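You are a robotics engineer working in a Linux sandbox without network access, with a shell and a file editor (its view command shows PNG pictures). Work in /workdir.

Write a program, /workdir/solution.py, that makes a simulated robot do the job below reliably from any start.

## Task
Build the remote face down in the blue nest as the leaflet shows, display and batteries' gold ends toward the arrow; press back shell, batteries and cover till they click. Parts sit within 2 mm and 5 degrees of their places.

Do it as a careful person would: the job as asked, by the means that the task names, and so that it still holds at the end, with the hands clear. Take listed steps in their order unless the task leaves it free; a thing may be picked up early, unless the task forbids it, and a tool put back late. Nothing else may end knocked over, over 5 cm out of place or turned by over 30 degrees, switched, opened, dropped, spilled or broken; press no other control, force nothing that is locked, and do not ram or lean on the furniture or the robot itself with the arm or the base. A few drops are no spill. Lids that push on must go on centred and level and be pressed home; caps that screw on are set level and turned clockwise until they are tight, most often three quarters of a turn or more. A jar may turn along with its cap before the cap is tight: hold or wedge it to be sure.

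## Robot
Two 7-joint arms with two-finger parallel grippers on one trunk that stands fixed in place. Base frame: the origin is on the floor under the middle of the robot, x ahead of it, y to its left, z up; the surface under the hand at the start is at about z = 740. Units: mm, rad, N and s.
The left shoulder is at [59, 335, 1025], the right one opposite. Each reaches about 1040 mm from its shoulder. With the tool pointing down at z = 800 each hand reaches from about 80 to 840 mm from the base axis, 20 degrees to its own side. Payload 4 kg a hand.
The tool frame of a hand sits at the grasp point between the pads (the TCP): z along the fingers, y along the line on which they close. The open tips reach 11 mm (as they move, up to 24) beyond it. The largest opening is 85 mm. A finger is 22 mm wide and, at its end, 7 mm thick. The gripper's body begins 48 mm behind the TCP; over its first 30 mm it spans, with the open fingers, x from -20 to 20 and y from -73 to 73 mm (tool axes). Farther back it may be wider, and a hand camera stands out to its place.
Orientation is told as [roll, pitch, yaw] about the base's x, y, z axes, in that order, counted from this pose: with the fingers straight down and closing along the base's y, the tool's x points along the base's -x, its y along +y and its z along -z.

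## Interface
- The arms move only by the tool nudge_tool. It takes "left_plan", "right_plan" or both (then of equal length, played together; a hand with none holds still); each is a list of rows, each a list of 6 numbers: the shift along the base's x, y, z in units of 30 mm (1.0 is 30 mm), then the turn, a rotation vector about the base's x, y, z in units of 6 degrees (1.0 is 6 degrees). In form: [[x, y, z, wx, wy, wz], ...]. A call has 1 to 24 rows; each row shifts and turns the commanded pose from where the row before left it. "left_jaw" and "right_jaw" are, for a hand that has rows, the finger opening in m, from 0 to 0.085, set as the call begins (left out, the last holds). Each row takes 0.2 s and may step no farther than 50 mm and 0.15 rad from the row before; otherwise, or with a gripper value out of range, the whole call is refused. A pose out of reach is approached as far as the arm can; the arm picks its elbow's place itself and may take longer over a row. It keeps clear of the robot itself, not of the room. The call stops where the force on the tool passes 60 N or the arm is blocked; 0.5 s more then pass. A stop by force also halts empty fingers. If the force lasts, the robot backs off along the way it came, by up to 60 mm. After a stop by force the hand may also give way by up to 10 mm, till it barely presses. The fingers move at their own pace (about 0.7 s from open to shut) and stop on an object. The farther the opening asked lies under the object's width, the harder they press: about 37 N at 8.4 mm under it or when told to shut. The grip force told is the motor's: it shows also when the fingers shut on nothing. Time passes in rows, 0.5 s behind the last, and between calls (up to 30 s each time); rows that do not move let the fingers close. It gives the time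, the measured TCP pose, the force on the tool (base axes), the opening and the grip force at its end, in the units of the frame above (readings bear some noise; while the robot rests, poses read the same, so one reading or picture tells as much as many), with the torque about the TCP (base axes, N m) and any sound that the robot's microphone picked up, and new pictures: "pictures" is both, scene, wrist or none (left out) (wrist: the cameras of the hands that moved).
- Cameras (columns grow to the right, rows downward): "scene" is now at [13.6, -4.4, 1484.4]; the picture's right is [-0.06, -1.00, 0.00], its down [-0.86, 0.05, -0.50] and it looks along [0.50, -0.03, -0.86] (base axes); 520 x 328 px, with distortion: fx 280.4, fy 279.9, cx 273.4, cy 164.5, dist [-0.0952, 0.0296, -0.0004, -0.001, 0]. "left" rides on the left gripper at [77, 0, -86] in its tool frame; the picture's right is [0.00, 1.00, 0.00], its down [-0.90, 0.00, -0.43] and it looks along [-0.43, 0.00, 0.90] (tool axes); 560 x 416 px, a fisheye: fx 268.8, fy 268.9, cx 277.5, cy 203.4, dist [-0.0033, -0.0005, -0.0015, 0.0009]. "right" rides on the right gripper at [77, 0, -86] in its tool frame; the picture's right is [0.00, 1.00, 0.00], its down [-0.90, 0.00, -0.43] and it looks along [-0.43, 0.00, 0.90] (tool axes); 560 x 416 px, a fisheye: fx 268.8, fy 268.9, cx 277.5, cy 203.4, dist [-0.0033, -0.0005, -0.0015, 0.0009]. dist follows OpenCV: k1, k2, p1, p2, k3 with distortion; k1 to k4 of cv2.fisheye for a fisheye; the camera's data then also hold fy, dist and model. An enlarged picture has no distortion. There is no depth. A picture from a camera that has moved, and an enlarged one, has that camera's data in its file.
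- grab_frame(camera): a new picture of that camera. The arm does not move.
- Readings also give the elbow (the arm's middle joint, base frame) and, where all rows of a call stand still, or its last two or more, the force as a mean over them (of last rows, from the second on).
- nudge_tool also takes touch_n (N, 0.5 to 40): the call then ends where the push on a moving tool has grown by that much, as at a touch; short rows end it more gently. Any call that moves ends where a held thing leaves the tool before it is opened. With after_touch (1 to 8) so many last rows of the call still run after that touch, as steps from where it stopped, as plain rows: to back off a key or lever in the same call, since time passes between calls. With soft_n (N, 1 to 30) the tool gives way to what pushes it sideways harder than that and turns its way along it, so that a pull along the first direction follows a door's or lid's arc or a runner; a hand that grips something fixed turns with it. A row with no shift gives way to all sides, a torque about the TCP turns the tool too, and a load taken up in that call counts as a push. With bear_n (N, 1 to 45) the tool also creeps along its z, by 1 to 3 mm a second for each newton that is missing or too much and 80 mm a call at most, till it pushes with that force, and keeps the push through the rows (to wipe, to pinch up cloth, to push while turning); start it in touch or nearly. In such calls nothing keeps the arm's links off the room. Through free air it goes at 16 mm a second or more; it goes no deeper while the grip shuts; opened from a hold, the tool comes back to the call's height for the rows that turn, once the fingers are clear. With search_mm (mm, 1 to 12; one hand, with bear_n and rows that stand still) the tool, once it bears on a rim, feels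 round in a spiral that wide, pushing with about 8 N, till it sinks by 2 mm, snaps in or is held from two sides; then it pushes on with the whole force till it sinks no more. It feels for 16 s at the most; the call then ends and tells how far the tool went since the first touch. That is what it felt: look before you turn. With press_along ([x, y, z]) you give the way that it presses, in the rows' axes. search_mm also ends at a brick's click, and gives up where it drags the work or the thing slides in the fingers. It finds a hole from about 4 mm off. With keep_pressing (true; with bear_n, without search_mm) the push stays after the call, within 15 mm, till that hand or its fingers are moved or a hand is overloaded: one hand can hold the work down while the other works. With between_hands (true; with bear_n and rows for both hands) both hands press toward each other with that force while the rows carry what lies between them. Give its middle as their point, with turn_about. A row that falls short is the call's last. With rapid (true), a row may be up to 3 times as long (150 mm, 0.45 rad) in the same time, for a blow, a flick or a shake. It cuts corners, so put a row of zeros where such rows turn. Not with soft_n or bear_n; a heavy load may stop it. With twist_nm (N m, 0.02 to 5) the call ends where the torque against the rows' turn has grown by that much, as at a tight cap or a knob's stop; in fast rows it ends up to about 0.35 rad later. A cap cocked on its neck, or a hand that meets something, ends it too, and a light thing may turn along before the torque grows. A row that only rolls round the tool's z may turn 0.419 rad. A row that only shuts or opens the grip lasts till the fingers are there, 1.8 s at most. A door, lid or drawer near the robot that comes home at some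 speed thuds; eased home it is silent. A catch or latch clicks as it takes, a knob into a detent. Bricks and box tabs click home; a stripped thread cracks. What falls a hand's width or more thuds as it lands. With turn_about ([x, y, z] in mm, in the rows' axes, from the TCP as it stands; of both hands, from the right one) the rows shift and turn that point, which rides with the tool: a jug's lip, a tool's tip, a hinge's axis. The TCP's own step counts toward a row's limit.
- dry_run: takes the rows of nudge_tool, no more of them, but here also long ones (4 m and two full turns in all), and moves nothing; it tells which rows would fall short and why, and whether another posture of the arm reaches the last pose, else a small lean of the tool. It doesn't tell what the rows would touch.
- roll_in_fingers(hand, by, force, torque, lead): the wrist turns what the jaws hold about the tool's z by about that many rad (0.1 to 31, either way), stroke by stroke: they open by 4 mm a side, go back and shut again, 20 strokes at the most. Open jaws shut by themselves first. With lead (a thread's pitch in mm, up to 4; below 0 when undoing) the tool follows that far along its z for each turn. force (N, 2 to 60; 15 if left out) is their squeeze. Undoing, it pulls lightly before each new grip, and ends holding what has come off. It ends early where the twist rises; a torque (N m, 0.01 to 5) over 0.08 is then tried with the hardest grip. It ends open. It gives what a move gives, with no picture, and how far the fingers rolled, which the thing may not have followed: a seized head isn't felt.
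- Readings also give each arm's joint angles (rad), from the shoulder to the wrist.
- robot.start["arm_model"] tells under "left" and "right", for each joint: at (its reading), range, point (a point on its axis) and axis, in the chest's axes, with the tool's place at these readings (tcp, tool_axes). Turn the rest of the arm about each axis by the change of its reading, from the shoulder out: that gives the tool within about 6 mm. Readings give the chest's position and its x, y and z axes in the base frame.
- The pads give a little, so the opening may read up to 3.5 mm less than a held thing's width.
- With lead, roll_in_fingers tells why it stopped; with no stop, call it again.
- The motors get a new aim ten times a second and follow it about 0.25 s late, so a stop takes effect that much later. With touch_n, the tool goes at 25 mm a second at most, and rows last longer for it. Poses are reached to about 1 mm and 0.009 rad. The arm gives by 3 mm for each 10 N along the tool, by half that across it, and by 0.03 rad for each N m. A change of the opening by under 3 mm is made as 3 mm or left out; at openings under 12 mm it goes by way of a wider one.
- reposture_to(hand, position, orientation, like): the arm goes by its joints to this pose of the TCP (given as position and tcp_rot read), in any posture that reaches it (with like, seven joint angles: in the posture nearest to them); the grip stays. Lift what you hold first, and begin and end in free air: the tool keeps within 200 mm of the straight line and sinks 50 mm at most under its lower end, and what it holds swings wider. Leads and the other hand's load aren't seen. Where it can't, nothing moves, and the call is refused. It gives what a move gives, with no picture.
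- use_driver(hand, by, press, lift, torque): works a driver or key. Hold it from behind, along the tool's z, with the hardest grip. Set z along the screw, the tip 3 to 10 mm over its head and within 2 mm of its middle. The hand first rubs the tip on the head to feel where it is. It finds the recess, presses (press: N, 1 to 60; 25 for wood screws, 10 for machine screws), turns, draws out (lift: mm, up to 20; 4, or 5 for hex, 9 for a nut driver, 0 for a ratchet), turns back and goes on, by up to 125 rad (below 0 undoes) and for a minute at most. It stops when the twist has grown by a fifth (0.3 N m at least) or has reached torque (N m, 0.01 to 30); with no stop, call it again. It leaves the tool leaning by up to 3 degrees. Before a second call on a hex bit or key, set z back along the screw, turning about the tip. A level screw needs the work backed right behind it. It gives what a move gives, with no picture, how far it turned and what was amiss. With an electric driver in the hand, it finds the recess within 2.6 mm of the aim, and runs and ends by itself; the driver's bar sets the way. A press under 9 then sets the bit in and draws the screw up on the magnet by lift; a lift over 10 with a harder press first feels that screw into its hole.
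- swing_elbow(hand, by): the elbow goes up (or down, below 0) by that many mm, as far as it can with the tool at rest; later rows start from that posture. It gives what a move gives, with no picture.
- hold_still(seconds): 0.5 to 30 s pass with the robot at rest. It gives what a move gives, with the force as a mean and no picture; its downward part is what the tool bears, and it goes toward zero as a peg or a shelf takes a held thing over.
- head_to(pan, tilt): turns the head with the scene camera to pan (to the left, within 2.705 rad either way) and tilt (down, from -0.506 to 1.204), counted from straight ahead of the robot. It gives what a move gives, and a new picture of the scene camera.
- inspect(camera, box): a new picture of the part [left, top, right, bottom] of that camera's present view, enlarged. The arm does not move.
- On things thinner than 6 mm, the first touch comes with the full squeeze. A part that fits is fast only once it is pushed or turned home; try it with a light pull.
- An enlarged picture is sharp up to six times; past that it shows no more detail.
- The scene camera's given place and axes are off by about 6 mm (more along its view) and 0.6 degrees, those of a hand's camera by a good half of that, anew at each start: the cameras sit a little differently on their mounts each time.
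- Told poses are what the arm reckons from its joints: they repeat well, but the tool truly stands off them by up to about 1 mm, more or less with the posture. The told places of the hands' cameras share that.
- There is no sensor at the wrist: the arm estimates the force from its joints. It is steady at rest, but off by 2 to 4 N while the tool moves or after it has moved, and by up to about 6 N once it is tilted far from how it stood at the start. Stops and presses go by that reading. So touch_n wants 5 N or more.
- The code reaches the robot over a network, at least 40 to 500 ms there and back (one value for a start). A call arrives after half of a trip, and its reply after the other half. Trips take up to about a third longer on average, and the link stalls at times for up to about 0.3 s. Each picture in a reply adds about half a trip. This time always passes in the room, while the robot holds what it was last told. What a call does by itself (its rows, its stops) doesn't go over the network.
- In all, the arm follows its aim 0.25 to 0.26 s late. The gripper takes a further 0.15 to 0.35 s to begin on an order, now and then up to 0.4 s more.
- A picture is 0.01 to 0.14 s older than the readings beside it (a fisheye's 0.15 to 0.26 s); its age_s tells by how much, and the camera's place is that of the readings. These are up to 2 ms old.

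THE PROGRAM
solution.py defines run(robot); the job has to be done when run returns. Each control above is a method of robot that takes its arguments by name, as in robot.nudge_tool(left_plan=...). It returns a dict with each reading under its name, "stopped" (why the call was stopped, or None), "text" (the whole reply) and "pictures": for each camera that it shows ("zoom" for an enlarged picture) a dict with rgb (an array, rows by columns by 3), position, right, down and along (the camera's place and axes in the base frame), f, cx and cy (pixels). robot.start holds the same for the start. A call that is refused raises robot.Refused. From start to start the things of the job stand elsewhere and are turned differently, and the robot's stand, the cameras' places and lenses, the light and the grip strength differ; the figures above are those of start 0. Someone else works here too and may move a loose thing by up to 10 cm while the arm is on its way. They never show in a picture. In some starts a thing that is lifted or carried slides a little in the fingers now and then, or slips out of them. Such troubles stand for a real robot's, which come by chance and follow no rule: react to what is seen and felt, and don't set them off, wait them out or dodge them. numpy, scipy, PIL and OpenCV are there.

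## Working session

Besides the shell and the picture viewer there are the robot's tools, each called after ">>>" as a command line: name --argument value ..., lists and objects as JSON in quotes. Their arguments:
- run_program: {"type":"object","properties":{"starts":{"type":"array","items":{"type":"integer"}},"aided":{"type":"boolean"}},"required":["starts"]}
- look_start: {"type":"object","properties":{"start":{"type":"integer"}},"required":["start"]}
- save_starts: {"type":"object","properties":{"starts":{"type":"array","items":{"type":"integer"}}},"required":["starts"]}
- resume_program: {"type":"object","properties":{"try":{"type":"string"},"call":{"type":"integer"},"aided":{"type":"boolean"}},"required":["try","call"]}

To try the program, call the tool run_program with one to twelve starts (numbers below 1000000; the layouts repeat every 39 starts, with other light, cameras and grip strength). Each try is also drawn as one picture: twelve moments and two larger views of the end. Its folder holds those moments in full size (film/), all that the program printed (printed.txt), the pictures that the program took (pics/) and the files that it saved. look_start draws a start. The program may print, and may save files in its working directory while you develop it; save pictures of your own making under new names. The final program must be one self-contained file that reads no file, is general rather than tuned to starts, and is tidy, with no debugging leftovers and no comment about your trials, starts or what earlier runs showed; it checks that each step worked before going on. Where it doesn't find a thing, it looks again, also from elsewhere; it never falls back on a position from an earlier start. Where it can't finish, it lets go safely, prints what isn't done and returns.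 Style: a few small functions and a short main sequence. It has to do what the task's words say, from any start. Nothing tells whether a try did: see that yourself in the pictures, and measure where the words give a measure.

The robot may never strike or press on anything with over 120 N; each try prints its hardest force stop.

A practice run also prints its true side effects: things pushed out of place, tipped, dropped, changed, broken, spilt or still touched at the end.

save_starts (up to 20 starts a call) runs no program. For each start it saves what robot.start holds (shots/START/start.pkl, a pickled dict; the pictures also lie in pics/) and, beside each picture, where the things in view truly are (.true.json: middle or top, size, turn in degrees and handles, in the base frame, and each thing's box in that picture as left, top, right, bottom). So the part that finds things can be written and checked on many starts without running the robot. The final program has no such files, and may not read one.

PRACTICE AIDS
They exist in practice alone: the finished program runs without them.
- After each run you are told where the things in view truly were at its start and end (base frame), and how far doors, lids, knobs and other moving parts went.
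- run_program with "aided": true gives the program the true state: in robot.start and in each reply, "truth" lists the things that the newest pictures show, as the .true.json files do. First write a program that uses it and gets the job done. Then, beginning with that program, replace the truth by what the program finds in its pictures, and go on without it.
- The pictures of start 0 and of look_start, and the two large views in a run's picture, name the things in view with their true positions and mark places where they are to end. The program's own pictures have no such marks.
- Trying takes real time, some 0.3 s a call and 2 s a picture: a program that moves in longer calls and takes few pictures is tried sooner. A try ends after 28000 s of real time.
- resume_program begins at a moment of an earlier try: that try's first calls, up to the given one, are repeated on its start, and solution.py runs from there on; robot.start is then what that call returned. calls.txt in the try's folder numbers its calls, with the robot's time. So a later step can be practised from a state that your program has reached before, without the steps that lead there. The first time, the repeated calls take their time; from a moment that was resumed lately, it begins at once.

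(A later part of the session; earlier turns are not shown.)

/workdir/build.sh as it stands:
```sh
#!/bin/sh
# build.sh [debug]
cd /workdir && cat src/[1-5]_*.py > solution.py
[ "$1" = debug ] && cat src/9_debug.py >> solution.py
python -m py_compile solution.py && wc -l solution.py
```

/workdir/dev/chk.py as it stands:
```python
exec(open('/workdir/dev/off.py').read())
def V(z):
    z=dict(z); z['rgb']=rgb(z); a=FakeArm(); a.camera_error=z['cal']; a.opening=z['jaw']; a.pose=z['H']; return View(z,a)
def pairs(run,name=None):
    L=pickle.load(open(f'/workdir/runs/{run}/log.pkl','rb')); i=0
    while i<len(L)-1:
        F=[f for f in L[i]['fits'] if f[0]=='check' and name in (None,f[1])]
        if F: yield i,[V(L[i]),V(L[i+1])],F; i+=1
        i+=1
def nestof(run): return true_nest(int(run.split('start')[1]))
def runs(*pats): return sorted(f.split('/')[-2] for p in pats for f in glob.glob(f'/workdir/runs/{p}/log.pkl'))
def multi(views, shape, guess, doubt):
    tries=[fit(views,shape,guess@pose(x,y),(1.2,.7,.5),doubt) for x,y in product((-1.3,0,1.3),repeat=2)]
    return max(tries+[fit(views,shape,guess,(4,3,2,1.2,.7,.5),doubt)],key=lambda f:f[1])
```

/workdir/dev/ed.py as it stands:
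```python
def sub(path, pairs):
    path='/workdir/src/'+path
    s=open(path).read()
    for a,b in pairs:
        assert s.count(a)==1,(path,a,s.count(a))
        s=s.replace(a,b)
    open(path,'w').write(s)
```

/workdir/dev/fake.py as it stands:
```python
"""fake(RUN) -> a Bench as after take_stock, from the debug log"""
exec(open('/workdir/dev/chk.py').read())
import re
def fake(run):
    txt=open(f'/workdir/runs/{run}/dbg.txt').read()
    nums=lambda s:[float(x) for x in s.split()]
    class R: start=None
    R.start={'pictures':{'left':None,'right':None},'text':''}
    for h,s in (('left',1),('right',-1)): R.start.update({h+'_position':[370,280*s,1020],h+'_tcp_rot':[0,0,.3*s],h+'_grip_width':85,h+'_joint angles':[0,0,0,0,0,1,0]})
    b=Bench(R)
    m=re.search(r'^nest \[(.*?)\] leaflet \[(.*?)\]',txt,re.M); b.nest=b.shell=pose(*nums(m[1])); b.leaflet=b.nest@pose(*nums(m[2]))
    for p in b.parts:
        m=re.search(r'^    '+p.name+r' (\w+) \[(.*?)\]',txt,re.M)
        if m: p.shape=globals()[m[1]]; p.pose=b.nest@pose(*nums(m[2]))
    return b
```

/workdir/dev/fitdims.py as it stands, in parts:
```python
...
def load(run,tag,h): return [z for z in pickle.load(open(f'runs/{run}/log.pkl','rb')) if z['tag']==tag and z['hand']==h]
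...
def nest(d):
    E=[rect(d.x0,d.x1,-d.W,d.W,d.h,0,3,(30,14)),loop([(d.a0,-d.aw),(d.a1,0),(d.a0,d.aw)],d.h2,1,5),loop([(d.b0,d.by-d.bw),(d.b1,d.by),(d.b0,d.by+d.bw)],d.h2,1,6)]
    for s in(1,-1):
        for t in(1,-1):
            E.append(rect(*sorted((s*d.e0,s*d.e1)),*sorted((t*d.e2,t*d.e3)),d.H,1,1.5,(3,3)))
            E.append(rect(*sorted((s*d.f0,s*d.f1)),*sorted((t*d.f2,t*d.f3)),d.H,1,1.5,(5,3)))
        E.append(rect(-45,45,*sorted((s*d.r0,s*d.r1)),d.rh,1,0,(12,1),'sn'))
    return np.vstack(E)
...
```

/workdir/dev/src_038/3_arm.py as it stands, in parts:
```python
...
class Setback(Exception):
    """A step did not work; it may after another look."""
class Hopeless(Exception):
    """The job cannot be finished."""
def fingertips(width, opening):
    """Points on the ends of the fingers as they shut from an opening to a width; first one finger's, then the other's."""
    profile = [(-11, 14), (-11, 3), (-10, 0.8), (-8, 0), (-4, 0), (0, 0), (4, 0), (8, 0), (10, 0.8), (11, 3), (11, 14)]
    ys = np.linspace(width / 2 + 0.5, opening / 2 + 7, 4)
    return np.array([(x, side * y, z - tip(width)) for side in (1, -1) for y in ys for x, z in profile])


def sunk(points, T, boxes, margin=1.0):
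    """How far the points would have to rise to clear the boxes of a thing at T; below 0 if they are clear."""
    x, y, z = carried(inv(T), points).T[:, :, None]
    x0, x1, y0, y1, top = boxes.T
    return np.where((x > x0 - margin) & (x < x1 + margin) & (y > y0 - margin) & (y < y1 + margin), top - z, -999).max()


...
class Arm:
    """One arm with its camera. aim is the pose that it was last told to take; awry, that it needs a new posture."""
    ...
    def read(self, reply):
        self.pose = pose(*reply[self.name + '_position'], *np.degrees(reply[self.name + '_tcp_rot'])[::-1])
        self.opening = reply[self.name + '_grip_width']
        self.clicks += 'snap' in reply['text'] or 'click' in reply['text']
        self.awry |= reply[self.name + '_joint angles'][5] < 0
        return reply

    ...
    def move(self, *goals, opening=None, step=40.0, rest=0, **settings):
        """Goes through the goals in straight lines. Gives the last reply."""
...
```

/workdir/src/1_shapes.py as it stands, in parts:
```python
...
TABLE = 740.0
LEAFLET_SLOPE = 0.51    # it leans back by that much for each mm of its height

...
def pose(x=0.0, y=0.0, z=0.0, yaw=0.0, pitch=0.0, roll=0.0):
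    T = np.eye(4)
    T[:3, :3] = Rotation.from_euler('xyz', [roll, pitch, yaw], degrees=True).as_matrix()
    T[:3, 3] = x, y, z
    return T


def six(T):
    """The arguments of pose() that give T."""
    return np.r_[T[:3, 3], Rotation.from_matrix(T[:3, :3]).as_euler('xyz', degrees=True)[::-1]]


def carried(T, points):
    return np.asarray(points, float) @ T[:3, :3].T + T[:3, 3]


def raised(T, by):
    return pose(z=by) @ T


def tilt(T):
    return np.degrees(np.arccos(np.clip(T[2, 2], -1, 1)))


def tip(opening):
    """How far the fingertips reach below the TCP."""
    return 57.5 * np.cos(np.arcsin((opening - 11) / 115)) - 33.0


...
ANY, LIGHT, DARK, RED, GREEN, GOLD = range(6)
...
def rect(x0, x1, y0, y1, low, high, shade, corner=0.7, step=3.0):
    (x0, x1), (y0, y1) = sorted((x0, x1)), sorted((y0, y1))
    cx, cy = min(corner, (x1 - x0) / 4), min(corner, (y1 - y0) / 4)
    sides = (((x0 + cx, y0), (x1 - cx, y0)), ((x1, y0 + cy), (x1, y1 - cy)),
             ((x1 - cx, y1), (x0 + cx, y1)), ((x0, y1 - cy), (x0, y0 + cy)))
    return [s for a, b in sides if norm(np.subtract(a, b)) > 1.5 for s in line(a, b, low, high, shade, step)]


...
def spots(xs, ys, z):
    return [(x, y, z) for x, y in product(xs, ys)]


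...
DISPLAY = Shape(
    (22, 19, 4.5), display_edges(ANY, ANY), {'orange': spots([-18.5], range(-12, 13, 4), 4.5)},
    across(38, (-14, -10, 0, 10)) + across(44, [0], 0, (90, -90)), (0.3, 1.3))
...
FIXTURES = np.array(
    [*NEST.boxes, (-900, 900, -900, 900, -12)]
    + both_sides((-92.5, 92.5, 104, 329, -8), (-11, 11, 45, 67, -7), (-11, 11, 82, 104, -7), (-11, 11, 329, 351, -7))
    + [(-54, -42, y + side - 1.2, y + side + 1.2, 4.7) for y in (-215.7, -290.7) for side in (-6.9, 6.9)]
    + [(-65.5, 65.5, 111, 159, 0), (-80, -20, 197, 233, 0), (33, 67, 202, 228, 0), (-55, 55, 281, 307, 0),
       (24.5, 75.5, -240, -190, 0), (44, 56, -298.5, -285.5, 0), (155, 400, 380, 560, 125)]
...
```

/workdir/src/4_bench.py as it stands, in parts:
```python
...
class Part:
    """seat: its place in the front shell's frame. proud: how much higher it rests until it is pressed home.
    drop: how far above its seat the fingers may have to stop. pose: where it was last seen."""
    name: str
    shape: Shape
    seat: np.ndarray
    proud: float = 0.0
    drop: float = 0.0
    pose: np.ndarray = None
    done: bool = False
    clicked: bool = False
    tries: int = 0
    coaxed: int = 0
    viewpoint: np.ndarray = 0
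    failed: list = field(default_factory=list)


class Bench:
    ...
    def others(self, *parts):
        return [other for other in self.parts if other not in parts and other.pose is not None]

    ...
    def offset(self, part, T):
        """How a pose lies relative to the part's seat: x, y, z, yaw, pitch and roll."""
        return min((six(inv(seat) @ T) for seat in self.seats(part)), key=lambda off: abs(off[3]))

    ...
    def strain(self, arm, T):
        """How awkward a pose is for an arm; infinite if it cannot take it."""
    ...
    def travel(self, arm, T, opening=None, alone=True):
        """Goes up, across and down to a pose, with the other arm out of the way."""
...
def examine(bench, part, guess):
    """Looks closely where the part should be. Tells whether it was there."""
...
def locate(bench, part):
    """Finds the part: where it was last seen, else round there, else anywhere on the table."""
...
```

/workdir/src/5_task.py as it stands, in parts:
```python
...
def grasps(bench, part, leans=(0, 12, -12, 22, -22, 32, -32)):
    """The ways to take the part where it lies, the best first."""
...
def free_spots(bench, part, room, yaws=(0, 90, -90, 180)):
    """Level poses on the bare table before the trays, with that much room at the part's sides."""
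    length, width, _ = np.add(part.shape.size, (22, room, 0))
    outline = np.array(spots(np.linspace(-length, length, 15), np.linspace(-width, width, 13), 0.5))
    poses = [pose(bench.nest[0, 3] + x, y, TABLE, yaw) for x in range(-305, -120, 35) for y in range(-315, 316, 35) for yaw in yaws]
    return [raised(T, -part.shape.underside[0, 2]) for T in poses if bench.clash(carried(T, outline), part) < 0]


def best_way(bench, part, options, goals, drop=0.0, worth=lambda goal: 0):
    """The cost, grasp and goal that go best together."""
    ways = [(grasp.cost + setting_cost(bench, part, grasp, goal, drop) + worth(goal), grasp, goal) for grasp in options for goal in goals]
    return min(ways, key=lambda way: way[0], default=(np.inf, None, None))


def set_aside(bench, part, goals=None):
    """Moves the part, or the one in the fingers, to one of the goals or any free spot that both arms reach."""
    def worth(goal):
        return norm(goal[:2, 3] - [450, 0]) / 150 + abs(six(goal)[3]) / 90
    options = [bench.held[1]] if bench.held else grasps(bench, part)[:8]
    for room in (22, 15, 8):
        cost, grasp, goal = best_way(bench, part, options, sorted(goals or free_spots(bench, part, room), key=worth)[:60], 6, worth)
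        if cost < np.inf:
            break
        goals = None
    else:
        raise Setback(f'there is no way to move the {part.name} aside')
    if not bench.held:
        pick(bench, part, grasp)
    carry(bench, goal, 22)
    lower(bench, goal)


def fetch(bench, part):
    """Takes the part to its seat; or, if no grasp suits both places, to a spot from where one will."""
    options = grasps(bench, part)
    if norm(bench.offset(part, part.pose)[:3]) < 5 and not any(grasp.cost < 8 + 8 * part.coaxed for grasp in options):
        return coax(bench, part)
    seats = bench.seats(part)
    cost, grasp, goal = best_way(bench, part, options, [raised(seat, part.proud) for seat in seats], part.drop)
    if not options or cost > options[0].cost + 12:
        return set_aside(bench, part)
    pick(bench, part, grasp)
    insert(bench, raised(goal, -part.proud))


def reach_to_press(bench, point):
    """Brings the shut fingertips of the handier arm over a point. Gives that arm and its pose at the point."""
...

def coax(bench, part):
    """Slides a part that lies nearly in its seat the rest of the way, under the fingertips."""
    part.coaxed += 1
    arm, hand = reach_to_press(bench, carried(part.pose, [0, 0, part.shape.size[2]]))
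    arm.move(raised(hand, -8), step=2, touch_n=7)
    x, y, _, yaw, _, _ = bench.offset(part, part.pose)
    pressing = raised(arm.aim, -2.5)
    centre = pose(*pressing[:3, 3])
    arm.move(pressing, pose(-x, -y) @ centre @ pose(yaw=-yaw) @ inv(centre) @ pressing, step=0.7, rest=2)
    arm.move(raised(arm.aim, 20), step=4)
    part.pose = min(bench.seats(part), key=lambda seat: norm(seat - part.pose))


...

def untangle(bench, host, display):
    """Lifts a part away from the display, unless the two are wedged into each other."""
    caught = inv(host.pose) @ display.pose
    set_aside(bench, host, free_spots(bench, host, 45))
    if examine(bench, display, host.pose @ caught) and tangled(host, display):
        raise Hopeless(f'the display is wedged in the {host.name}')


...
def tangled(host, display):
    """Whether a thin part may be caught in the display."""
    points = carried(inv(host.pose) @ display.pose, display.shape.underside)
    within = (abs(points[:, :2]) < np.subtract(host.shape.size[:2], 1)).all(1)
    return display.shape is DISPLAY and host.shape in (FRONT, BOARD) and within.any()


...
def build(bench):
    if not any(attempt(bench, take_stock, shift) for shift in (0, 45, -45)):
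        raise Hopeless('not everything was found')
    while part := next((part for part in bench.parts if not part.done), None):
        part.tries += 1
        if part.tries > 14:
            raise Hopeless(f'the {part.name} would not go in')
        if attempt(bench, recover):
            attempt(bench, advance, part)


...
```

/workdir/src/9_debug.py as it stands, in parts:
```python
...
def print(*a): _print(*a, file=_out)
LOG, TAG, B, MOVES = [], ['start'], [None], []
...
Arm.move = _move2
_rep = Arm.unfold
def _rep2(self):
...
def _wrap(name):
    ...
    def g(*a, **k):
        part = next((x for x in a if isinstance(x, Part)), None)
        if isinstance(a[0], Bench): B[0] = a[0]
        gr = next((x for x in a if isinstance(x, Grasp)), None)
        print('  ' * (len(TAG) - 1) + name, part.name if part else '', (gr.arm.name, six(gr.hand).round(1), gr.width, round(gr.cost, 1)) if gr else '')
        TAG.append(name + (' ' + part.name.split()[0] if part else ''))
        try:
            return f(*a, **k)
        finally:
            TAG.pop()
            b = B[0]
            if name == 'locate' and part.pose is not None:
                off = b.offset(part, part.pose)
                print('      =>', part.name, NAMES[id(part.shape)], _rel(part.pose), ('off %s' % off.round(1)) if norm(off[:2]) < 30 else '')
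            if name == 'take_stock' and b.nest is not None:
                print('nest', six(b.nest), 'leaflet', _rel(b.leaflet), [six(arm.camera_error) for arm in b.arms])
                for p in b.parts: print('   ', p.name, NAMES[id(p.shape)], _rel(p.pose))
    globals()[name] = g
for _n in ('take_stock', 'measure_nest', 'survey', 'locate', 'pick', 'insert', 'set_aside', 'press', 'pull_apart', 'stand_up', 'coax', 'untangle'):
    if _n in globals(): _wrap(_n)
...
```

View /tmp/m.png

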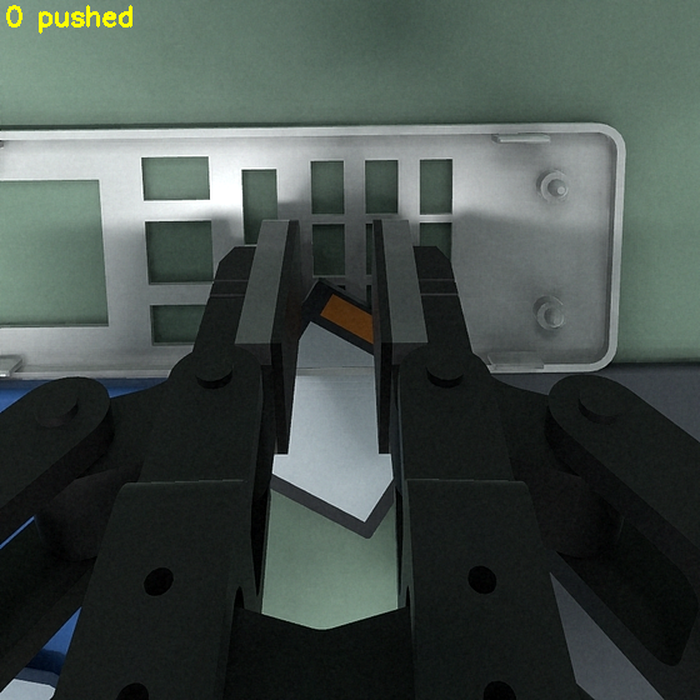

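```bash
cd /workdir && cp -r src dev/src_ctx8 && cat dev/ed.py && cat > /tmp/e1.py <<'EOF'
exec(open('dev/ed.py').read())
sub('4_bench.py', [("    clicked: bool = False\n", "    clicked: bool = False\n    wedged: bool = False\n")])
sub('5_task.py', [
('''        return coax(bench, part)
    seats = bench.seats(part)
''', '''        part.coaxed += 1
        return slide(bench, part, part.pose @ inv(pose(*bench.offset(part, part.pose))))
    if in_gap(bench, part) and not any(grasp.cost < 4 for grasp in options):
        return slide(bench, part, pose(-45) @ part.pose)
    seats = bench.seats(part)
'''),
('''def coax(bench, part):
    """Slides a part that lies nearly in its seat the rest of the way, under the fingertips."""
    part.coaxed += 1
    arm, hand = reach_to_press(bench, carried(part.pose, [0, 0, part.shape.size[2]]))
    arm.move(raised(hand, -8), step=2, touch_n=7)
    x, y, _, yaw, _, _ = bench.offset(part, part.pose)
    pressing = raised(arm.aim, -2.5)
    centre = pose(*pressing[:3, 3])
    arm.move(pressing, pose(-x, -y) @ centre @ pose(yaw=-yaw) @ inv(centre) @ pressing, step=0.7, rest=2)
    arm.move(raised(arm.aim, 20), step=4)
    part.pose = min(bench.seats(part), key=lambda seat: norm(seat - part.pose))
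''', '''def slide(bench, part, goal):
    """Slides a part to the goal under the fingertips."""
    arm, hand = reach_to_press(bench, carried(part.pose, [0, 0, part.shape.size[2]]))
    arm.move(raised(hand, -8), step=2, touch_n=7)
    pressing = raised(arm.aim, -2.5)
    arm.move(pressing, level(goal) @ inv(level(part.pose)) @ pressing, step=0.7, rest=2, touch_n=20)
    arm.move(raised(arm.aim, 20), step=4)
    part.pose = goal
'''),
('''def untangle(bench, host, display):
    """Lifts a part away from the display, unless the two are wedged into each other."""
    caught = inv(host.pose) @ display.pose
    set_aside(bench, host, free_spots(bench, host, 45))
    if examine(bench, display, host.pose @ caught) and tangled(host, display):
        raise Hopeless(f'the display is wedged in the {host.name}')
''', '''# ---------------------------------------------------------------- freeing a wedged display
# A thin part (the host) can be caught between the display's glass and its frame. It yields only slowly, to a steady push.


def in_gap(bench, part):
    """Whether the part lies at the mouth of a gap between the nest and a tray."""
    x, y, z = carried(inv(bench.nest), part.pose[:3, 3])
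    return -125 < x < 0 and abs(abs(y) - GAP) < 20 and z < -8


def backings(bench, host, caught):
    """Poses in which the nest and a tray back the host while the display is pushed out of its side: across the mouth
    of the gap between them or, if the display is too near its end for that, aslant with the other end in the gap."""
    length, width, _ = host.shape.size
    end, side = -np.sign(caught[0, 3]), np.sign(caught[1, 3])
    span = end * carried(caught, DISPLAY.underside)[:, 0]
    if span.min() > 13 - length:
        return [bench.nest @ pose(-94.6, y, -11, -90 * side) @ pose(-caught[0, 3], -side * (width + 13)) for y in (GAP, -GAP)]
    found = []
    for y, depth in product((GAP, -GAP), min(78, length - span.max() - 11) - np.array([0, 4, 8, 12])):
        slant = np.degrees(np.arcsin(min(1, 55 / np.hypot(depth, 2 * width))) - np.arctan2(2 * width, depth))
        corner = bench.nest @ pose(-93.5, y + 27.5 * end * side, -11, 90 - end * (90 + side * slant))
        found.append(corner @ pose(end * (depth - length), -side * width))
    return found


def brace(bench, host, display):
    """Takes the host to a backing, or first clears a part away from there."""
    caught = inv(host.pose) @ display.pose
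    side = np.sign(caught[1, 3])

    def lane(goal):
        return carried(goal, [*host.shape.underside, *spots(caught[0, 3] + np.arange(-24, 25, 6), side * np.arange(-60, 101, 5), 0)])

    def covers(shape, T, goal):
        return sunk(lane(goal), T, shape.boxes, 10) > -999

    def blockers(goal):
        return [other for other in bench.others(host, display) if not other.done and covers(other.shape, other.pose, goal)]
    goals = backings(bench, host, caught)
    goal = min(goals, key=lambda goal: len(blockers(goal)) + norm(goal[:2, 3] - [450, 0]) / 1000)
    for other in blockers(goal)[:1]:
        locate(bench, other)
        if other in blockers(goal):
            set_aside(bench, other, [T for T in free_spots(bench, other, 22) if not covers(other.shape, T, goal)])
        return
    goals = [other for other in goals if norm(other[:2, 3] - goal[:2, 3]) < 30]
    set_aside(bench, host, goals, lambda other: norm(other[:2, 3] - goal[:2, 3]) / 4)
    display.pose = host.pose @ caught


def footholds(bench, host, caught):
    """Hand poses and openings at which the fingertips stand on the host right behind the display: shut at the middle of
    an edge that lies square, else astride the hindmost corner. The hand leans the way that it is to push."""
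    frame = pose(*caught[:2, 3], host.shape.boxes[0, 4], 90 * np.sign(caught[1, 3]))
    x, y, _ = carried(inv(frame) @ caught, np.array(rect(-22, 22, -19, 19, 0, 0, ANY, 0, 0.25))[:, :3]).T
    square = abs((six(caught)[3] + 45) % 90 - 45) < 10
    for depth in (0,) if square else (4, 6, 8, 10, 12, 1.5):
        chord = np.zeros(1) if square else y[x < x.min() + depth]
        middle, opening = (chord.min() + chord.max()) / 2, min(np.ptp(chord), 30)
        met = x[abs(abs(y - middle) - opening / 2 - 3.5) < 4].min()
        hand = frame @ pose(met - 4.5, middle, 3, 0, 18) @ pose(-8, 0, tip(opening) - 3)
        if abs(sunk(carried(hand, fingertips(opening, opening)), np.eye(4), host.shape.boxes)) < 0.5:
            yield from ((host.pose @ hand @ pose(yaw=yaw), opening) for yaw in (0, 180))


def push_out(bench, host, display):
    """Pushes the display sideways for some minutes. The arm yields like a spring, so the lead of its aim sets the force.
    Once the display has given way or moves no more, the host is drawn back from it."""
    caught = inv(host.pose) @ display.pose
    ways = [(arm, *hold) for hold in list(footholds(bench, host, caught))[:2] for arm in bench.arms if bench.strain(arm, hold[0]) < np.inf]
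    if not ways:
        display.wedged = False
        raise Setback('the fingers have no room behind the display')
    arm, hand, opening = min(ways, key=lambda way: bench.strain(*way[:2]))
    way = level(host.pose)[:3, 1] * np.sign(caught[1, 3])
    bench.travel(arm, raised(hand, 25), opening)
    arm.move(raised(hand, 7), step=8, rest=2)
    arm.move(raised(hand, -4), step=2, touch_n=6)
    start, gone, going = raised(arm.aim, -6), [0.0], True
    arm.move(start, step=2, touch_n=40)
    while going and len(gone) < 16:
        lead = gone[-1] + 28
        stopped = arm.move(pose(*way * lead) @ start, step=1.5, touch_n=40)['stopped']
        arm.read(bench.robot.hold_still(seconds=20 if len(gone) > 1 else 1))
        gone.append((arm.pose - start)[:3, 3] @ way)
        going = not stopped and gone[-1] < lead - 6 and (len(gone) < 7 or gone[-1] > gone[-5] + 0.6)
    arm.move(pose(*way * (gone[-1] - (4 if going else 65))) @ start, step=2, rest=2, touch_n=40)
    arm.move(raised(arm.aim, 25), step=4, touch_n=40)
    display.pose = pose(*way * gone[-1]) @ display.pose


def untangle(bench, host, display):
    """Lifts the host away from the display. If the display has come along, takes the next step to get it out."""
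    caught = inv(host.pose) @ display.pose
    if not display.wedged:
        set_aside(bench, host, free_spots(bench, host, 45))
        display.wedged = examine(bench, display, host.pose @ caught) and tangled(host, display)
    elif any((abs(six(inv(goal) @ host.pose)[:4]) < [10, 20, 6, 10]).all() for goal in backings(bench, host, caught)):
        push_out(bench, host, display)
    else:
        brace(bench, host, display)
'''),
('''def set_aside(bench, part, goals=None):
    """Moves the part, or the one in the fingers, to one of the goals or any free spot that both arms reach."""
    def worth(goal):
        return norm(goal[:2, 3] - [450, 0]) / 150 + abs(six(goal)[3]) / 90
''', '''def remoteness(goal):
    return norm(goal[:2, 3] - [450, 0]) / 150 + abs(six(goal)[3]) / 90


def set_aside(bench, part, goals=None, worth=remoteness):
    """Moves the part, or the one in the fingers, to one of the goals or any free spot that both arms reach."""
'''),
('''        part.tries += 1
        if part.tries > 14:
''', '''        part.tries += 0.5 if any(other.wedged for other in bench.parts if not other.done) else 1
        if part.tries > 14:
'''),
])
sub('1_shapes.py', [
('''def tilt(T):''', '''def level(T):
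    return pose(*T[:2, 3], 0, six(T)[3])


def tilt(T):'''),
('''LEAFLET_SLOPE = 0.51 ''', '''GAP = 74.4              # from the middle of the nest to the middle of the gap between it and a tray
LEAFLET_SLOPE = 0.51 '''),
])
sub('9_debug.py', [("'pull_apart', 'stand_up', 'coax', 'untangle'", "'stand_up', 'slide', 'untangle', 'brace', 'push_out'"),
("        print('  ' * (len(TAG) - 1) + name,", "        if name == 'untangle': print('      caught', six(inv(a[1].pose) @ a[2].pose).round(1), 'wedged', a[2].wedged)\n        print('  ' * (len(TAG) - 1) + name,")])
EOF
python /tmp/e1.py && ./build.sh debug && cat dev/off.py | head -30
```

```text
def sub(path, pairs):
    path='/workdir/src/'+path
    s=open(path).read()
    for a,b in pairs:
        assert s.count(a)==1,(path,a,s.count(a))
        s=s.replace(a,b)
    open(path,'w').write(s)
1534 solution.py
"""offline helpers: load the real source without the task, and logged pictures as Views"""
import sys, glob, pickle, time
sys.path.insert(0,'/workdir')
for f in ('1_shapes','2_vision','3_arm','4_bench','5_task'): exec(open(f'/workdir/src/{f}.py').read())
from truth import truth
from mos import mos
np.set_printoptions(suppress=True,linewidth=200,precision=2)
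MOUNT=pose(-77,0,86); MOUNT[:3,:3]=np.array([[0,1,0],[.9026,0,.4305],[.4305,0,-.9026]]).T
class FakeArm:
    def __init__(s): s.mount=MOUNT; s.camera_error=np.eye(4); s.opening=85
def rgb(z): return z['rgb'] if z['rgb'].ndim==3 else cv2.imdecode(z['rgb'],1)
def views(path,arms=None,keep=lambda z:True):
    arms=arms or {'left':FakeArm(),'right':FakeArm()}; V=[]
    for z in pickle.load(open(path,'rb')):
        if not keep(z): continue
        a=arms.get(z.get('hand'))
        if a: a.opening=z.get('jaw',85); a.pose=camera_pose(z)@inv(MOUNT)
        z['rgb']=rgb(z)
        if 'cal' in z and a: a.pose=z['H']; a.camera_error=z['cal']
        v=View(z,a); v.z=z; V.append(v)
    return V,arms
def true_nest(s):
    b1=max([t for t in truth(s%39) if t['name']=='small battery'],key=lambda t:t['centre'][1])
    return pose(b1['centre'][0]+48,b1['centre'][1]+215.7,752)
def draw(v,items,reach=None):
    im=np.clip(v.rgb*(235/np.percentile(v.rgb,99.5)),0,255).astype(np.uint8).copy()
    for shape,T in items:
        P=carried(T,outline(shape,T,v.camera[:3,3])[0])
        for u in v.pixels(P[v.shows(P)]): cv2.circle(im,(int(u[0]*16),int(u[1]*16)),12,(255,0,0),-1,cv2.LINE_AA,4)
    return im
```

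```bash
cd /workdir && cat > dev/t_wedge.py <<'EOF'
exec(open('/workdir/dev/fake.py').read())
ims=[]
for s in (0,7,16,32,8,11,14,23):
    b=fake(f'042_start{s}'); st=pickle.load(open(f'/workdir/runs/042_start{s}/state.pkl','rb'))
    for p,(n,T) in zip(b.parts,st['parts']): p.shape=globals()[n]; p.pose=T
    display=b.parts[1]; host=b.parts[0] if s in (0,7,16,32) else b.parts[4]
    if host is not b.parts[0]: b.parts[0].done=True
    caught=inv(host.pose)@display.pose
    print('layout',s,'nest',b.nest[:2,3],'caught',six(caught))
    calls=[]
    def set_aside(bench,part,goals=None,worth=remoteness):
        options=grasps(bench,part)[:8]
        cost,grasp,goal=best_way(bench,part,options,sorted(goals,key=worth)[:60],6,worth)
        print('   move',part.name,'cost',round(cost,1),'grasp',round(grasp.cost,1),grasp.arm.name,six(grasp.hand),'to',six(inv(b.nest)@goal), len(goals))
        part.pose=goal; calls.append(part)
    locate=lambda *a:None
    for i in range(4):
        brace(b,host,display)
        if calls[-1] is host: break
    print('   host clash',round(sunk(carried(host.pose,host.shape.underside),b.nest,FIXTURES,0),1),'display',round(sunk(carried(display.pose,[(x,y,2) for x,y,z in DISPLAY.underside]),b.nest,FIXTURES,0),1))
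    F=list(footholds(b,host,caught))[:2]
    for H,w in F: print('   foothold',six(inv(host.pose)@H),round(w,1),[round(b.strain(a,H),1) for a in b.arms])
    im=np.full((700,560,3),255,np.uint8); px=lambda P:np.int32((carried(inv(b.nest),P)[:,[1,0]]*[-1,-1]+[175,0])*1.6)[:,[0,1]]
    def poly(T,x0,x1,y0,y1,c): cv2.polylines(im,[px(carried(T,[(x0,y0,0),(x1,y0,0),(x1,y1,0),(x0,y1,0)]))],True,c,1)
    for bx in FIXTURES: poly(b.nest,*bx[:4],(0,0,255))
    for p in b.others(): poly(p.pose,-p.shape.size[0],p.shape.size[0],-p.shape.size[1],p.shape.size[1],(255,0,0) if p in (host,display) else (0,150,0))
    for H,w in F[:1]:
        for u in px(carried(H,fingertips(w,w))): cv2.circle(im,tuple(map(int,u)),1,(0,0,0),-1)
    cv2.putText(im,str(s),(5,440),0,1,(0,0,0),2); ims.append(im[:460])
mos(ims,'/tmp/m.png',4,480)
EOF
python dev/t_wedge.py
```

```text
layout 0 nest [674.98  59.92] caught [-36.79 -16.06   0.77 147.96   0.58  -0.8 ]
   move front shell cost -0.1 grasp -0.0 right [ 0.    0.   21.28  0.    0.    0.  ] to [-110.25  -77.77  -11.      4.22    0.      0.  ] 4
   host clash -1.0 display -3.3
layout 7 nest [624.62  60.33] caught [-32.34  14.61   0.15  94.8   -0.85   0.12]
   move front shell cost -0.0 grasp 0.0 right [ 0.    0.   21.28  0.    0.    0.  ] to [-132.9  -106.74  -11.    -90.      0.      0.  ] 1
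   host clash -1.0 display -2.8
   foothold [-32.34 -13.62  27.67  90.    18.    -0.  ] 0.0 [np.float64(0.4), np.float64(0.3)]
   foothold [-32.34 -13.62  27.67 -90.   -18.     0.  ] 0.0 [np.float64(0.4), np.float64(0.3)]
layout 16 nest [625.13 110.09] caught [-21.05  22.58   0.08  49.81  -0.51   0.35]
   move front shell cost 0.5 grasp 0.6 left [24.    0.   21.28  0.    0.    0.  ] to [-132.9    53.35  -11.    -90.      0.      0.  ] 1
   host clash -1.0 display -2.8
   foothold [-21.42  -8.61  27.9   90.    18.    -0.  ] 8.0 [np.float64(0.2), inf]
   foothold [-21.42  -8.61  27.9  -90.   -18.     0.  ] 8.0 [np.float64(0.2), inf]
layout 32 nest [675.53 110.08] caught [28.65  7.31  0.24 -0.59  1.31  0.28]
   move keypad cost 1.0 grasp 0.4 left [ 0.    0.   17.92 90.    0.    0.  ] to [-234.99   -5.53  -12.      0.11    0.      0.  ] 120
   move front shell cost 0.1 grasp 0.3 left [-12.     0.    21.28   0.     0.     0.  ] to [-132.9   103.05  -11.    -90.      0.      0.  ] 1
   host clash -1.0 display -2.6
   foothold [ 28.65 -17.31  27.67  90.    18.     0.  ] 0.0 [np.float64(0.2), inf]
   foothold [ 28.65 -17.31  27.67 -90.   -18.     0.  ] 0.0 [np.float64(0.2), inf]
layout 8 nest [625.09  60.11] caught [ -33.1    30.63    0.56 -179.97   -1.35   -0.77]
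   move back shell cost 0.9 grasp 0.1 right [-6.   -0.   23.98  0.    0.   -0.  ] to [-268.87 -166.94  -12.      0.39    0.      0.  ] 148
   move circuit board cost 0.1 grasp 0.1 right [ 4.56  0.   28.98  0.    0.    0.  ] to [-129.05 -107.5   -11.    -90.      0.      0.  ] 1
   host clash -1.0 display -2.8
   foothold [-33.1    6.08  26.87  90.    18.    -0.  ] 0.0 [np.float64(0.4), np.float64(0.3)]
   foothold [-33.1    6.08  26.87 -90.   -18.     0.  ] 0.0 [np.float64(0.4), np.float64(0.3)]Traceback (most recent call last):
  File "/workdir/dev/t_wedge.py", line 4, in <module>
    b=fake(f'042_start{s}'); st=pickle.load(open(f'/workdir/runs/042_start{s}/state.pkl','rb'))
  File "<string>", line 5, in fake
FileNotFoundError: [Errno 2] No such file or directory: '/workdir/runs/042_start11/dbg.txt'
```

View /tmp/m.png

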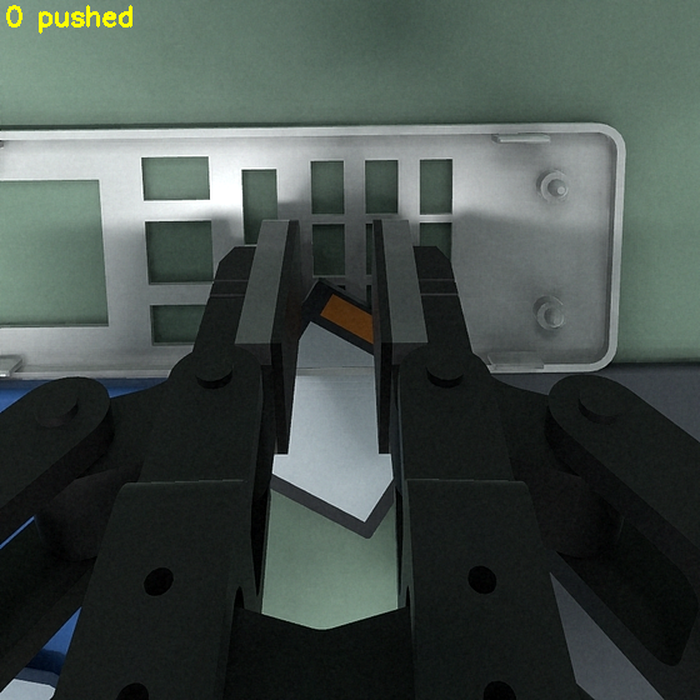

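```bash
cd /workdir && python - <<'EOF'
exec(open('dev/ed.py').read())
sub('5_task.py', [("(4, 6, 8, 10, 12, 1.5)", "(4, 6, 8, 10, 12, 14, 1.5)"), ("middle, 3, 0, 18)", "middle, 3, 0, 22)"), ("np.eye(4), host.shape.boxes))", "np.eye(4), host.shape.boxes, 0.5))")])
s=open('dev/t_wedge.py').read()
s=s.replace("b=fake(f'042_start{s}'); st=pickle.load(open(f'/workdir/runs/042_start{s}/state.pkl','rb'))","r=8 if s==11 else s; b=fake(f'042_start{r}'); st=pickle.load(open(f'/workdir/runs/042_start{r}/state.pkl','rb'))")
s=s.replace("    caught=inv(host.pose)@display.pose\n","    if s==11: display.pose=host.pose@pose(-20,7,-1.4,-129)\n    caught=inv(host.pose)@display.pose\n")
open('dev/t_wedge.py','w').write(s)
EOF
python dev/t_wedge.py
```

```text
layout 0 nest [674.98  59.92] caught [-36.79 -16.06   0.77 147.96   0.58  -0.8 ]
   move front shell cost -0.1 grasp -0.0 right [ 0.    0.   21.28  0.    0.    0.  ] to [-110.25  -77.77  -11.      4.22    0.      0.  ] 4
   host clash -1.0 display -3.3
   foothold [-41.44   8.31  27.84 -90.    22.     0.  ] 17.8 [inf, np.float64(0.5)]
   foothold [-41.44   8.31  27.84  90.   -22.     0.  ] 17.8 [np.float64(0.6), np.float64(0.5)]
layout 7 nest [624.62  60.33] caught [-32.34  14.61   0.15  94.8   -0.85   0.12]
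   move front shell cost -0.0 grasp 0.0 right [ 0.    0.   21.28  0.    0.    0.  ] to [-132.9  -106.74  -11.    -90.      0.      0.  ] 1
   host clash -1.0 display -2.8
   foothold [-32.34 -12.04  27.69  90.    22.    -0.  ] 0.0 [np.float64(0.6), np.float64(0.5)]
   foothold [-32.34 -12.04  27.69 -90.   -22.     0.  ] 0.0 [np.float64(0.6), np.float64(0.5)]
layout 16 nest [625.13 110.09] caught [-21.05  22.58   0.08  49.81  -0.51   0.35]
   move front shell cost 0.5 grasp 0.6 left [24.    0.   21.28  0.    0.    0.  ] to [-132.9    53.35  -11.    -90.      0.      0.  ] 1
   host clash -1.0 display -2.8
   foothold [-21.42  -7.01  27.91  90.    22.    -0.  ] 8.0 [np.float64(0.4), inf]
   foothold [-21.42  -7.01  27.91 -90.   -22.     0.  ] 8.0 [np.float64(0.4), inf]
layout 32 nest [675.53 110.08] caught [28.65  7.31  0.24 -0.59  1.31  0.28]
   move keypad cost 1.0 grasp 0.4 left [ 0.    0.   17.92 90.    0.    0.  ] to [-234.99   -5.53  -12.      0.11    0.      0.  ] 120
   move front shell cost 0.1 grasp 0.3 left [-12.     0.    21.28   0.     0.     0.  ] to [-132.9   103.05  -11.    -90.      0.      0.  ] 1
   host clash -1.0 display -2.6
   foothold [ 28.65 -15.73  27.69  90.    22.    -0.  ] 0.0 [np.float64(0.4), inf]
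   foothold [ 28.65 -15.73  27.69 -90.   -22.     0.  ] 0.0 [np.float64(0.4), inf]
layout 8 nest [625.09  60.11] caught [ -33.1    30.63    0.56 -179.97   -1.35   -0.77]
   move back shell cost 0.9 grasp 0.1 right [-6.   -0.   23.98  0.    0.   -0.  ] to [-268.87 -166.94  -12.      0.39    0.      0.  ] 148
   move circuit board cost 0.1 grasp 0.1 right [ 4.56  0.   28.98  0.    0.    0.  ] to [-129.05 -107.5   -11.    -90.      0.      0.  ] 1
   host clash -1.0 display -2.8
   foothold [-33.1    7.67  26.89  90.    22.    -0.  ] 0.0 [np.float64(0.6), np.float64(0.5)]
   foothold [-33.1    7.67  26.89 -90.   -22.     0.  ] 0.0 [np.float64(0.6), np.float64(0.5)]
layout 11 nest [625.09  60.11] caught [ -20.     7.    -1.4 -129.     0.     0. ]
   move back shell cost 0.9 grasp 0.1 right [-6.   -0.   23.98  0.    0.   -0.  ] to [-198.63 -201.47  -12.      0.39    0.      0.  ] 154
   move circuit board cost 0.1 grasp 0.1 right [ 4.56  0.   28.98  0.    0.    0.  ] to [-129.05  -94.4   -11.    -90.      0.      0.  ] 1
   host clash -1.0 display -1.6
   foothold [-20.42 -20.58  27.13  90.    22.    -0.  ] 12.3 [np.float64(0.6), np.float64(0.5)]
   foothold [-20.42 -20.58  27.13 -90.   -22.     0.  ] 12.3 [np.float64(0.6), np.float64(0.5)]
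layout 14 nest [725.21 109.64] caught [-35.34   2.04  -0.67 150.31   0.32   0.34]
   move keypad cost 1.2 grasp -0.2 left [  0.   0.  23. 180.   0.   0.] to [-165.19  100.04  -12.      0.11    0.      0.  ] 166
   move circuit board cost -0.1 grasp -0.1 left [ 4.56  0.   28.98  0.    0.    0.  ] to [-114.59  -63.55  -11.    -14.66    0.      0.  ] 4
   host clash -1.0 display -2.1
   foothold [-30.38 -22.21  27.02  90.    22.    -0.  ] 18.5 [np.float64(0.5), inf]
   foothold [-30.38 -22.21  27.02 -90.   -22.     0.  ] 18.5 [np.float64(0.5), inf]
layout 23 nest [625.19 -39.93] caught [-44.48   3.32   0.21 -75.82  -0.69  -0.14]
   move circuit board cost -0.0 grasp 0.0 left [ 4.56  0.   28.98  0.    0.    0.  ] to [-101.13   81.55  -11.    -11.3     0.      0.  ] 4
   host clash -1.0 display -2.9
```

View /tmp/m.png

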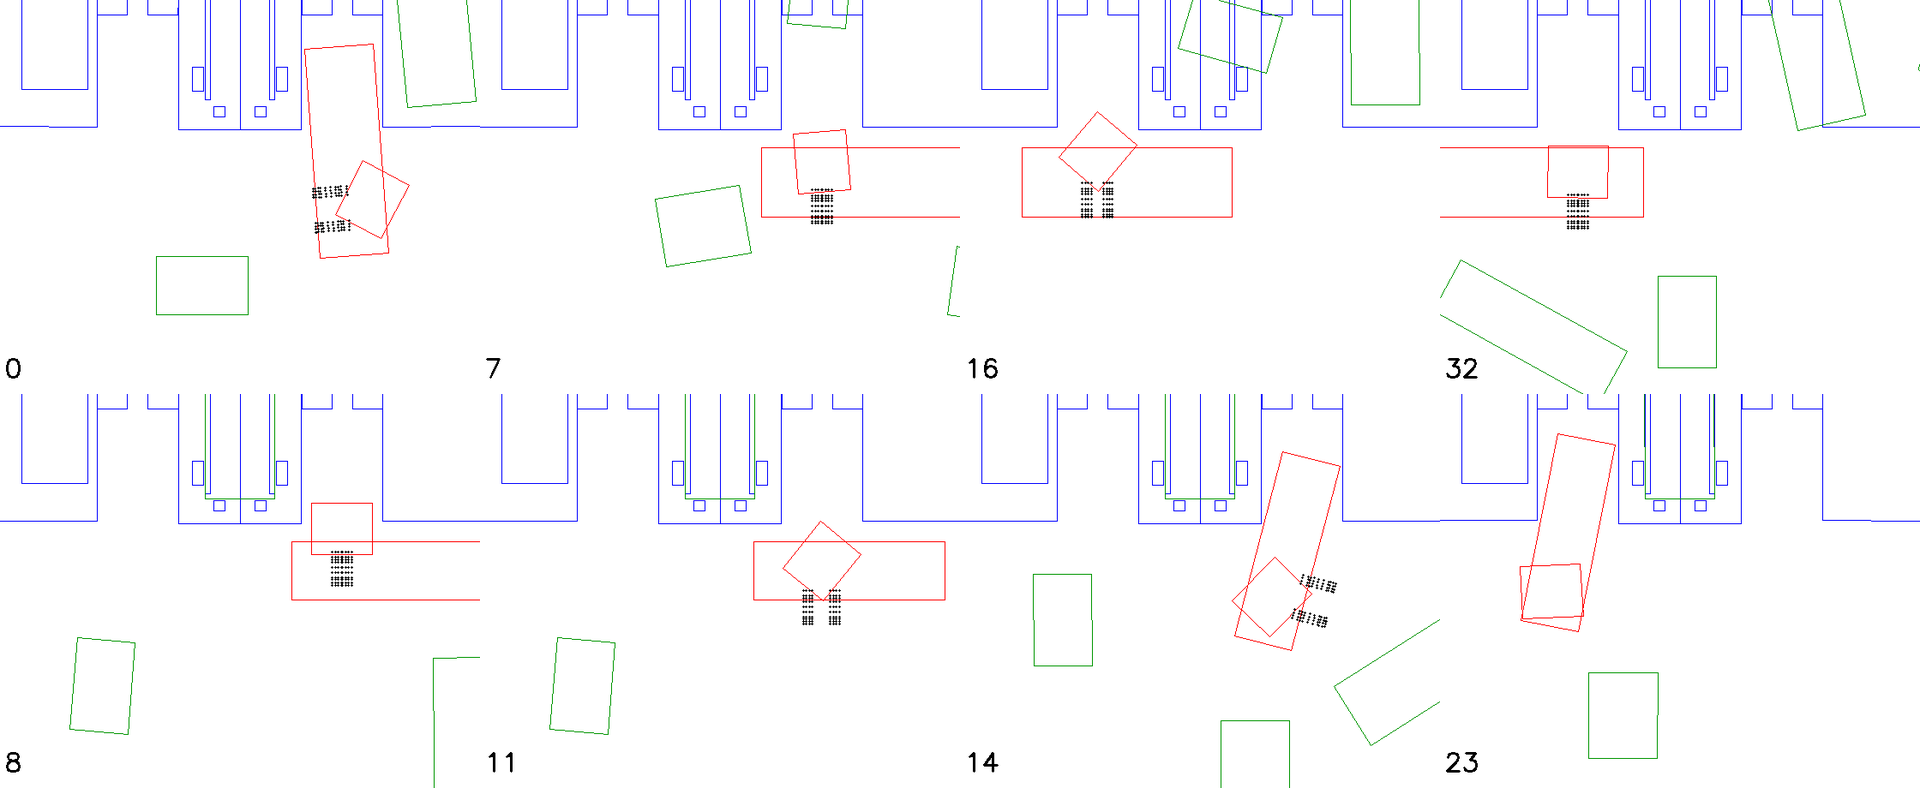

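```bash
cd /workdir && python - <<'EOF'
exec(open('dev/ed.py').read())
sub('5_task.py', [("""        middle, opening = (chord.min() + chord.max()) / 2, min(np.ptp(chord), 30)
        met = x[abs(abs(y - middle) - opening / 2 - 3.5) < 4].min()
        hand = frame @ pose(met - 4.5, middle, 3, 0, 22) @ pose(-8, 0, tip(opening) - 3)
        if abs(sunk(carried(hand, fingertips(opening, opening)), np.eye(4), host.shape.boxes, 0.5)) < 0.5:
""", """        middle, opening = (chord.min() + chord.max()) / 2, 0 if square else min(np.ptp(chord) + 2, 32)
        met = x[abs(abs(y - middle) - opening / 2 - 3.5) < 4.4].min()
        hand = frame @ pose(met - 4.2, middle, 3, 0, 22) @ pose(-8, 0, tip(opening) - 3)
        if all(abs(sunk(carried(hand, fingertips(opening, opening)), np.eye(4), host.shape.boxes, rim)) < 0.5 for rim in (0.5, -0.5)):
""")])
sub('9_debug.py', [("_rep = Arm.unfold", """_hold = push_out
_rep = Arm.unfold""")])
EOF
sed -i 's/^_hold = push_out$//' src/9_debug.py; python dev/t_wedge.py | grep -A1 -E "layout|host clash" | grep -E "layout|foot"; ./build.sh debug; nproc
```

```text
layout 0 nest [674.98  59.92] caught [-36.79 -16.06   0.77 147.96   0.58  -0.8 ]
   foothold [-41.44   7.19  27.78 -90.    22.     0.  ] 19.8 [inf, np.float64(0.5)]
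layout 7 nest [624.62  60.33] caught [-32.34  14.61   0.15  94.8   -0.85   0.12]
   foothold [-32.34 -11.78  27.69  90.    22.    -0.  ] 0 [np.float64(0.6), np.float64(0.5)]
layout 16 nest [625.13 110.09] caught [-21.05  22.58   0.08  49.81  -0.51   0.35]
   foothold [-21.42  -5.94  27.93  90.    22.    -0.  ] 10.0 [np.float64(0.4), inf]
layout 32 nest [675.53 110.08] caught [28.65  7.31  0.24 -0.59  1.31  0.28]
   foothold [ 28.65 -15.43  27.69  90.    22.    -0.  ] 0 [np.float64(0.4), inf]
layout 8 nest [625.09  60.11] caught [ -33.1    30.63    0.56 -179.97   -1.35   -0.77]
   foothold [-33.1    7.97  26.89  90.    22.    -0.  ] 0 [np.float64(0.6), np.float64(0.5)]
layout 11 nest [625.09  60.11] caught [ -20.     7.    -1.4 -129.     0.     0. ]
   foothold [-20.42 -19.51  27.11  90.    22.    -0.  ] 14.3 [np.float64(0.6), np.float64(0.5)]
layout 14 nest [725.21 109.64] caught [-35.34   2.04  -0.67 150.31   0.32   0.34]
   foothold [-30.38 -20.89  26.95  90.    22.    -0.  ] 20.5 [np.float64(0.5), inf]
layout 23 nest [625.19 -39.93] caught [-44.48   3.32   0.21 -75.82  -0.69  -0.14]
   foothold [-46.44 -20.4   26.6   90.    22.    -0.  ] 27.1 [np.float64(0.5), inf]
1535 solution.py
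2
```

```bash
cd /workdir && cat > dev/stop_display.py <<'EOF'
_advance = advance
def advance(bench, part):
    if part.name == 'keypad': raise Hopeless('trial ends')
    _advance(bench, part)
EOF
./build.sh debug; cat dev/stop_display.py >> solution.py
```

```text
1535 solution.py
```

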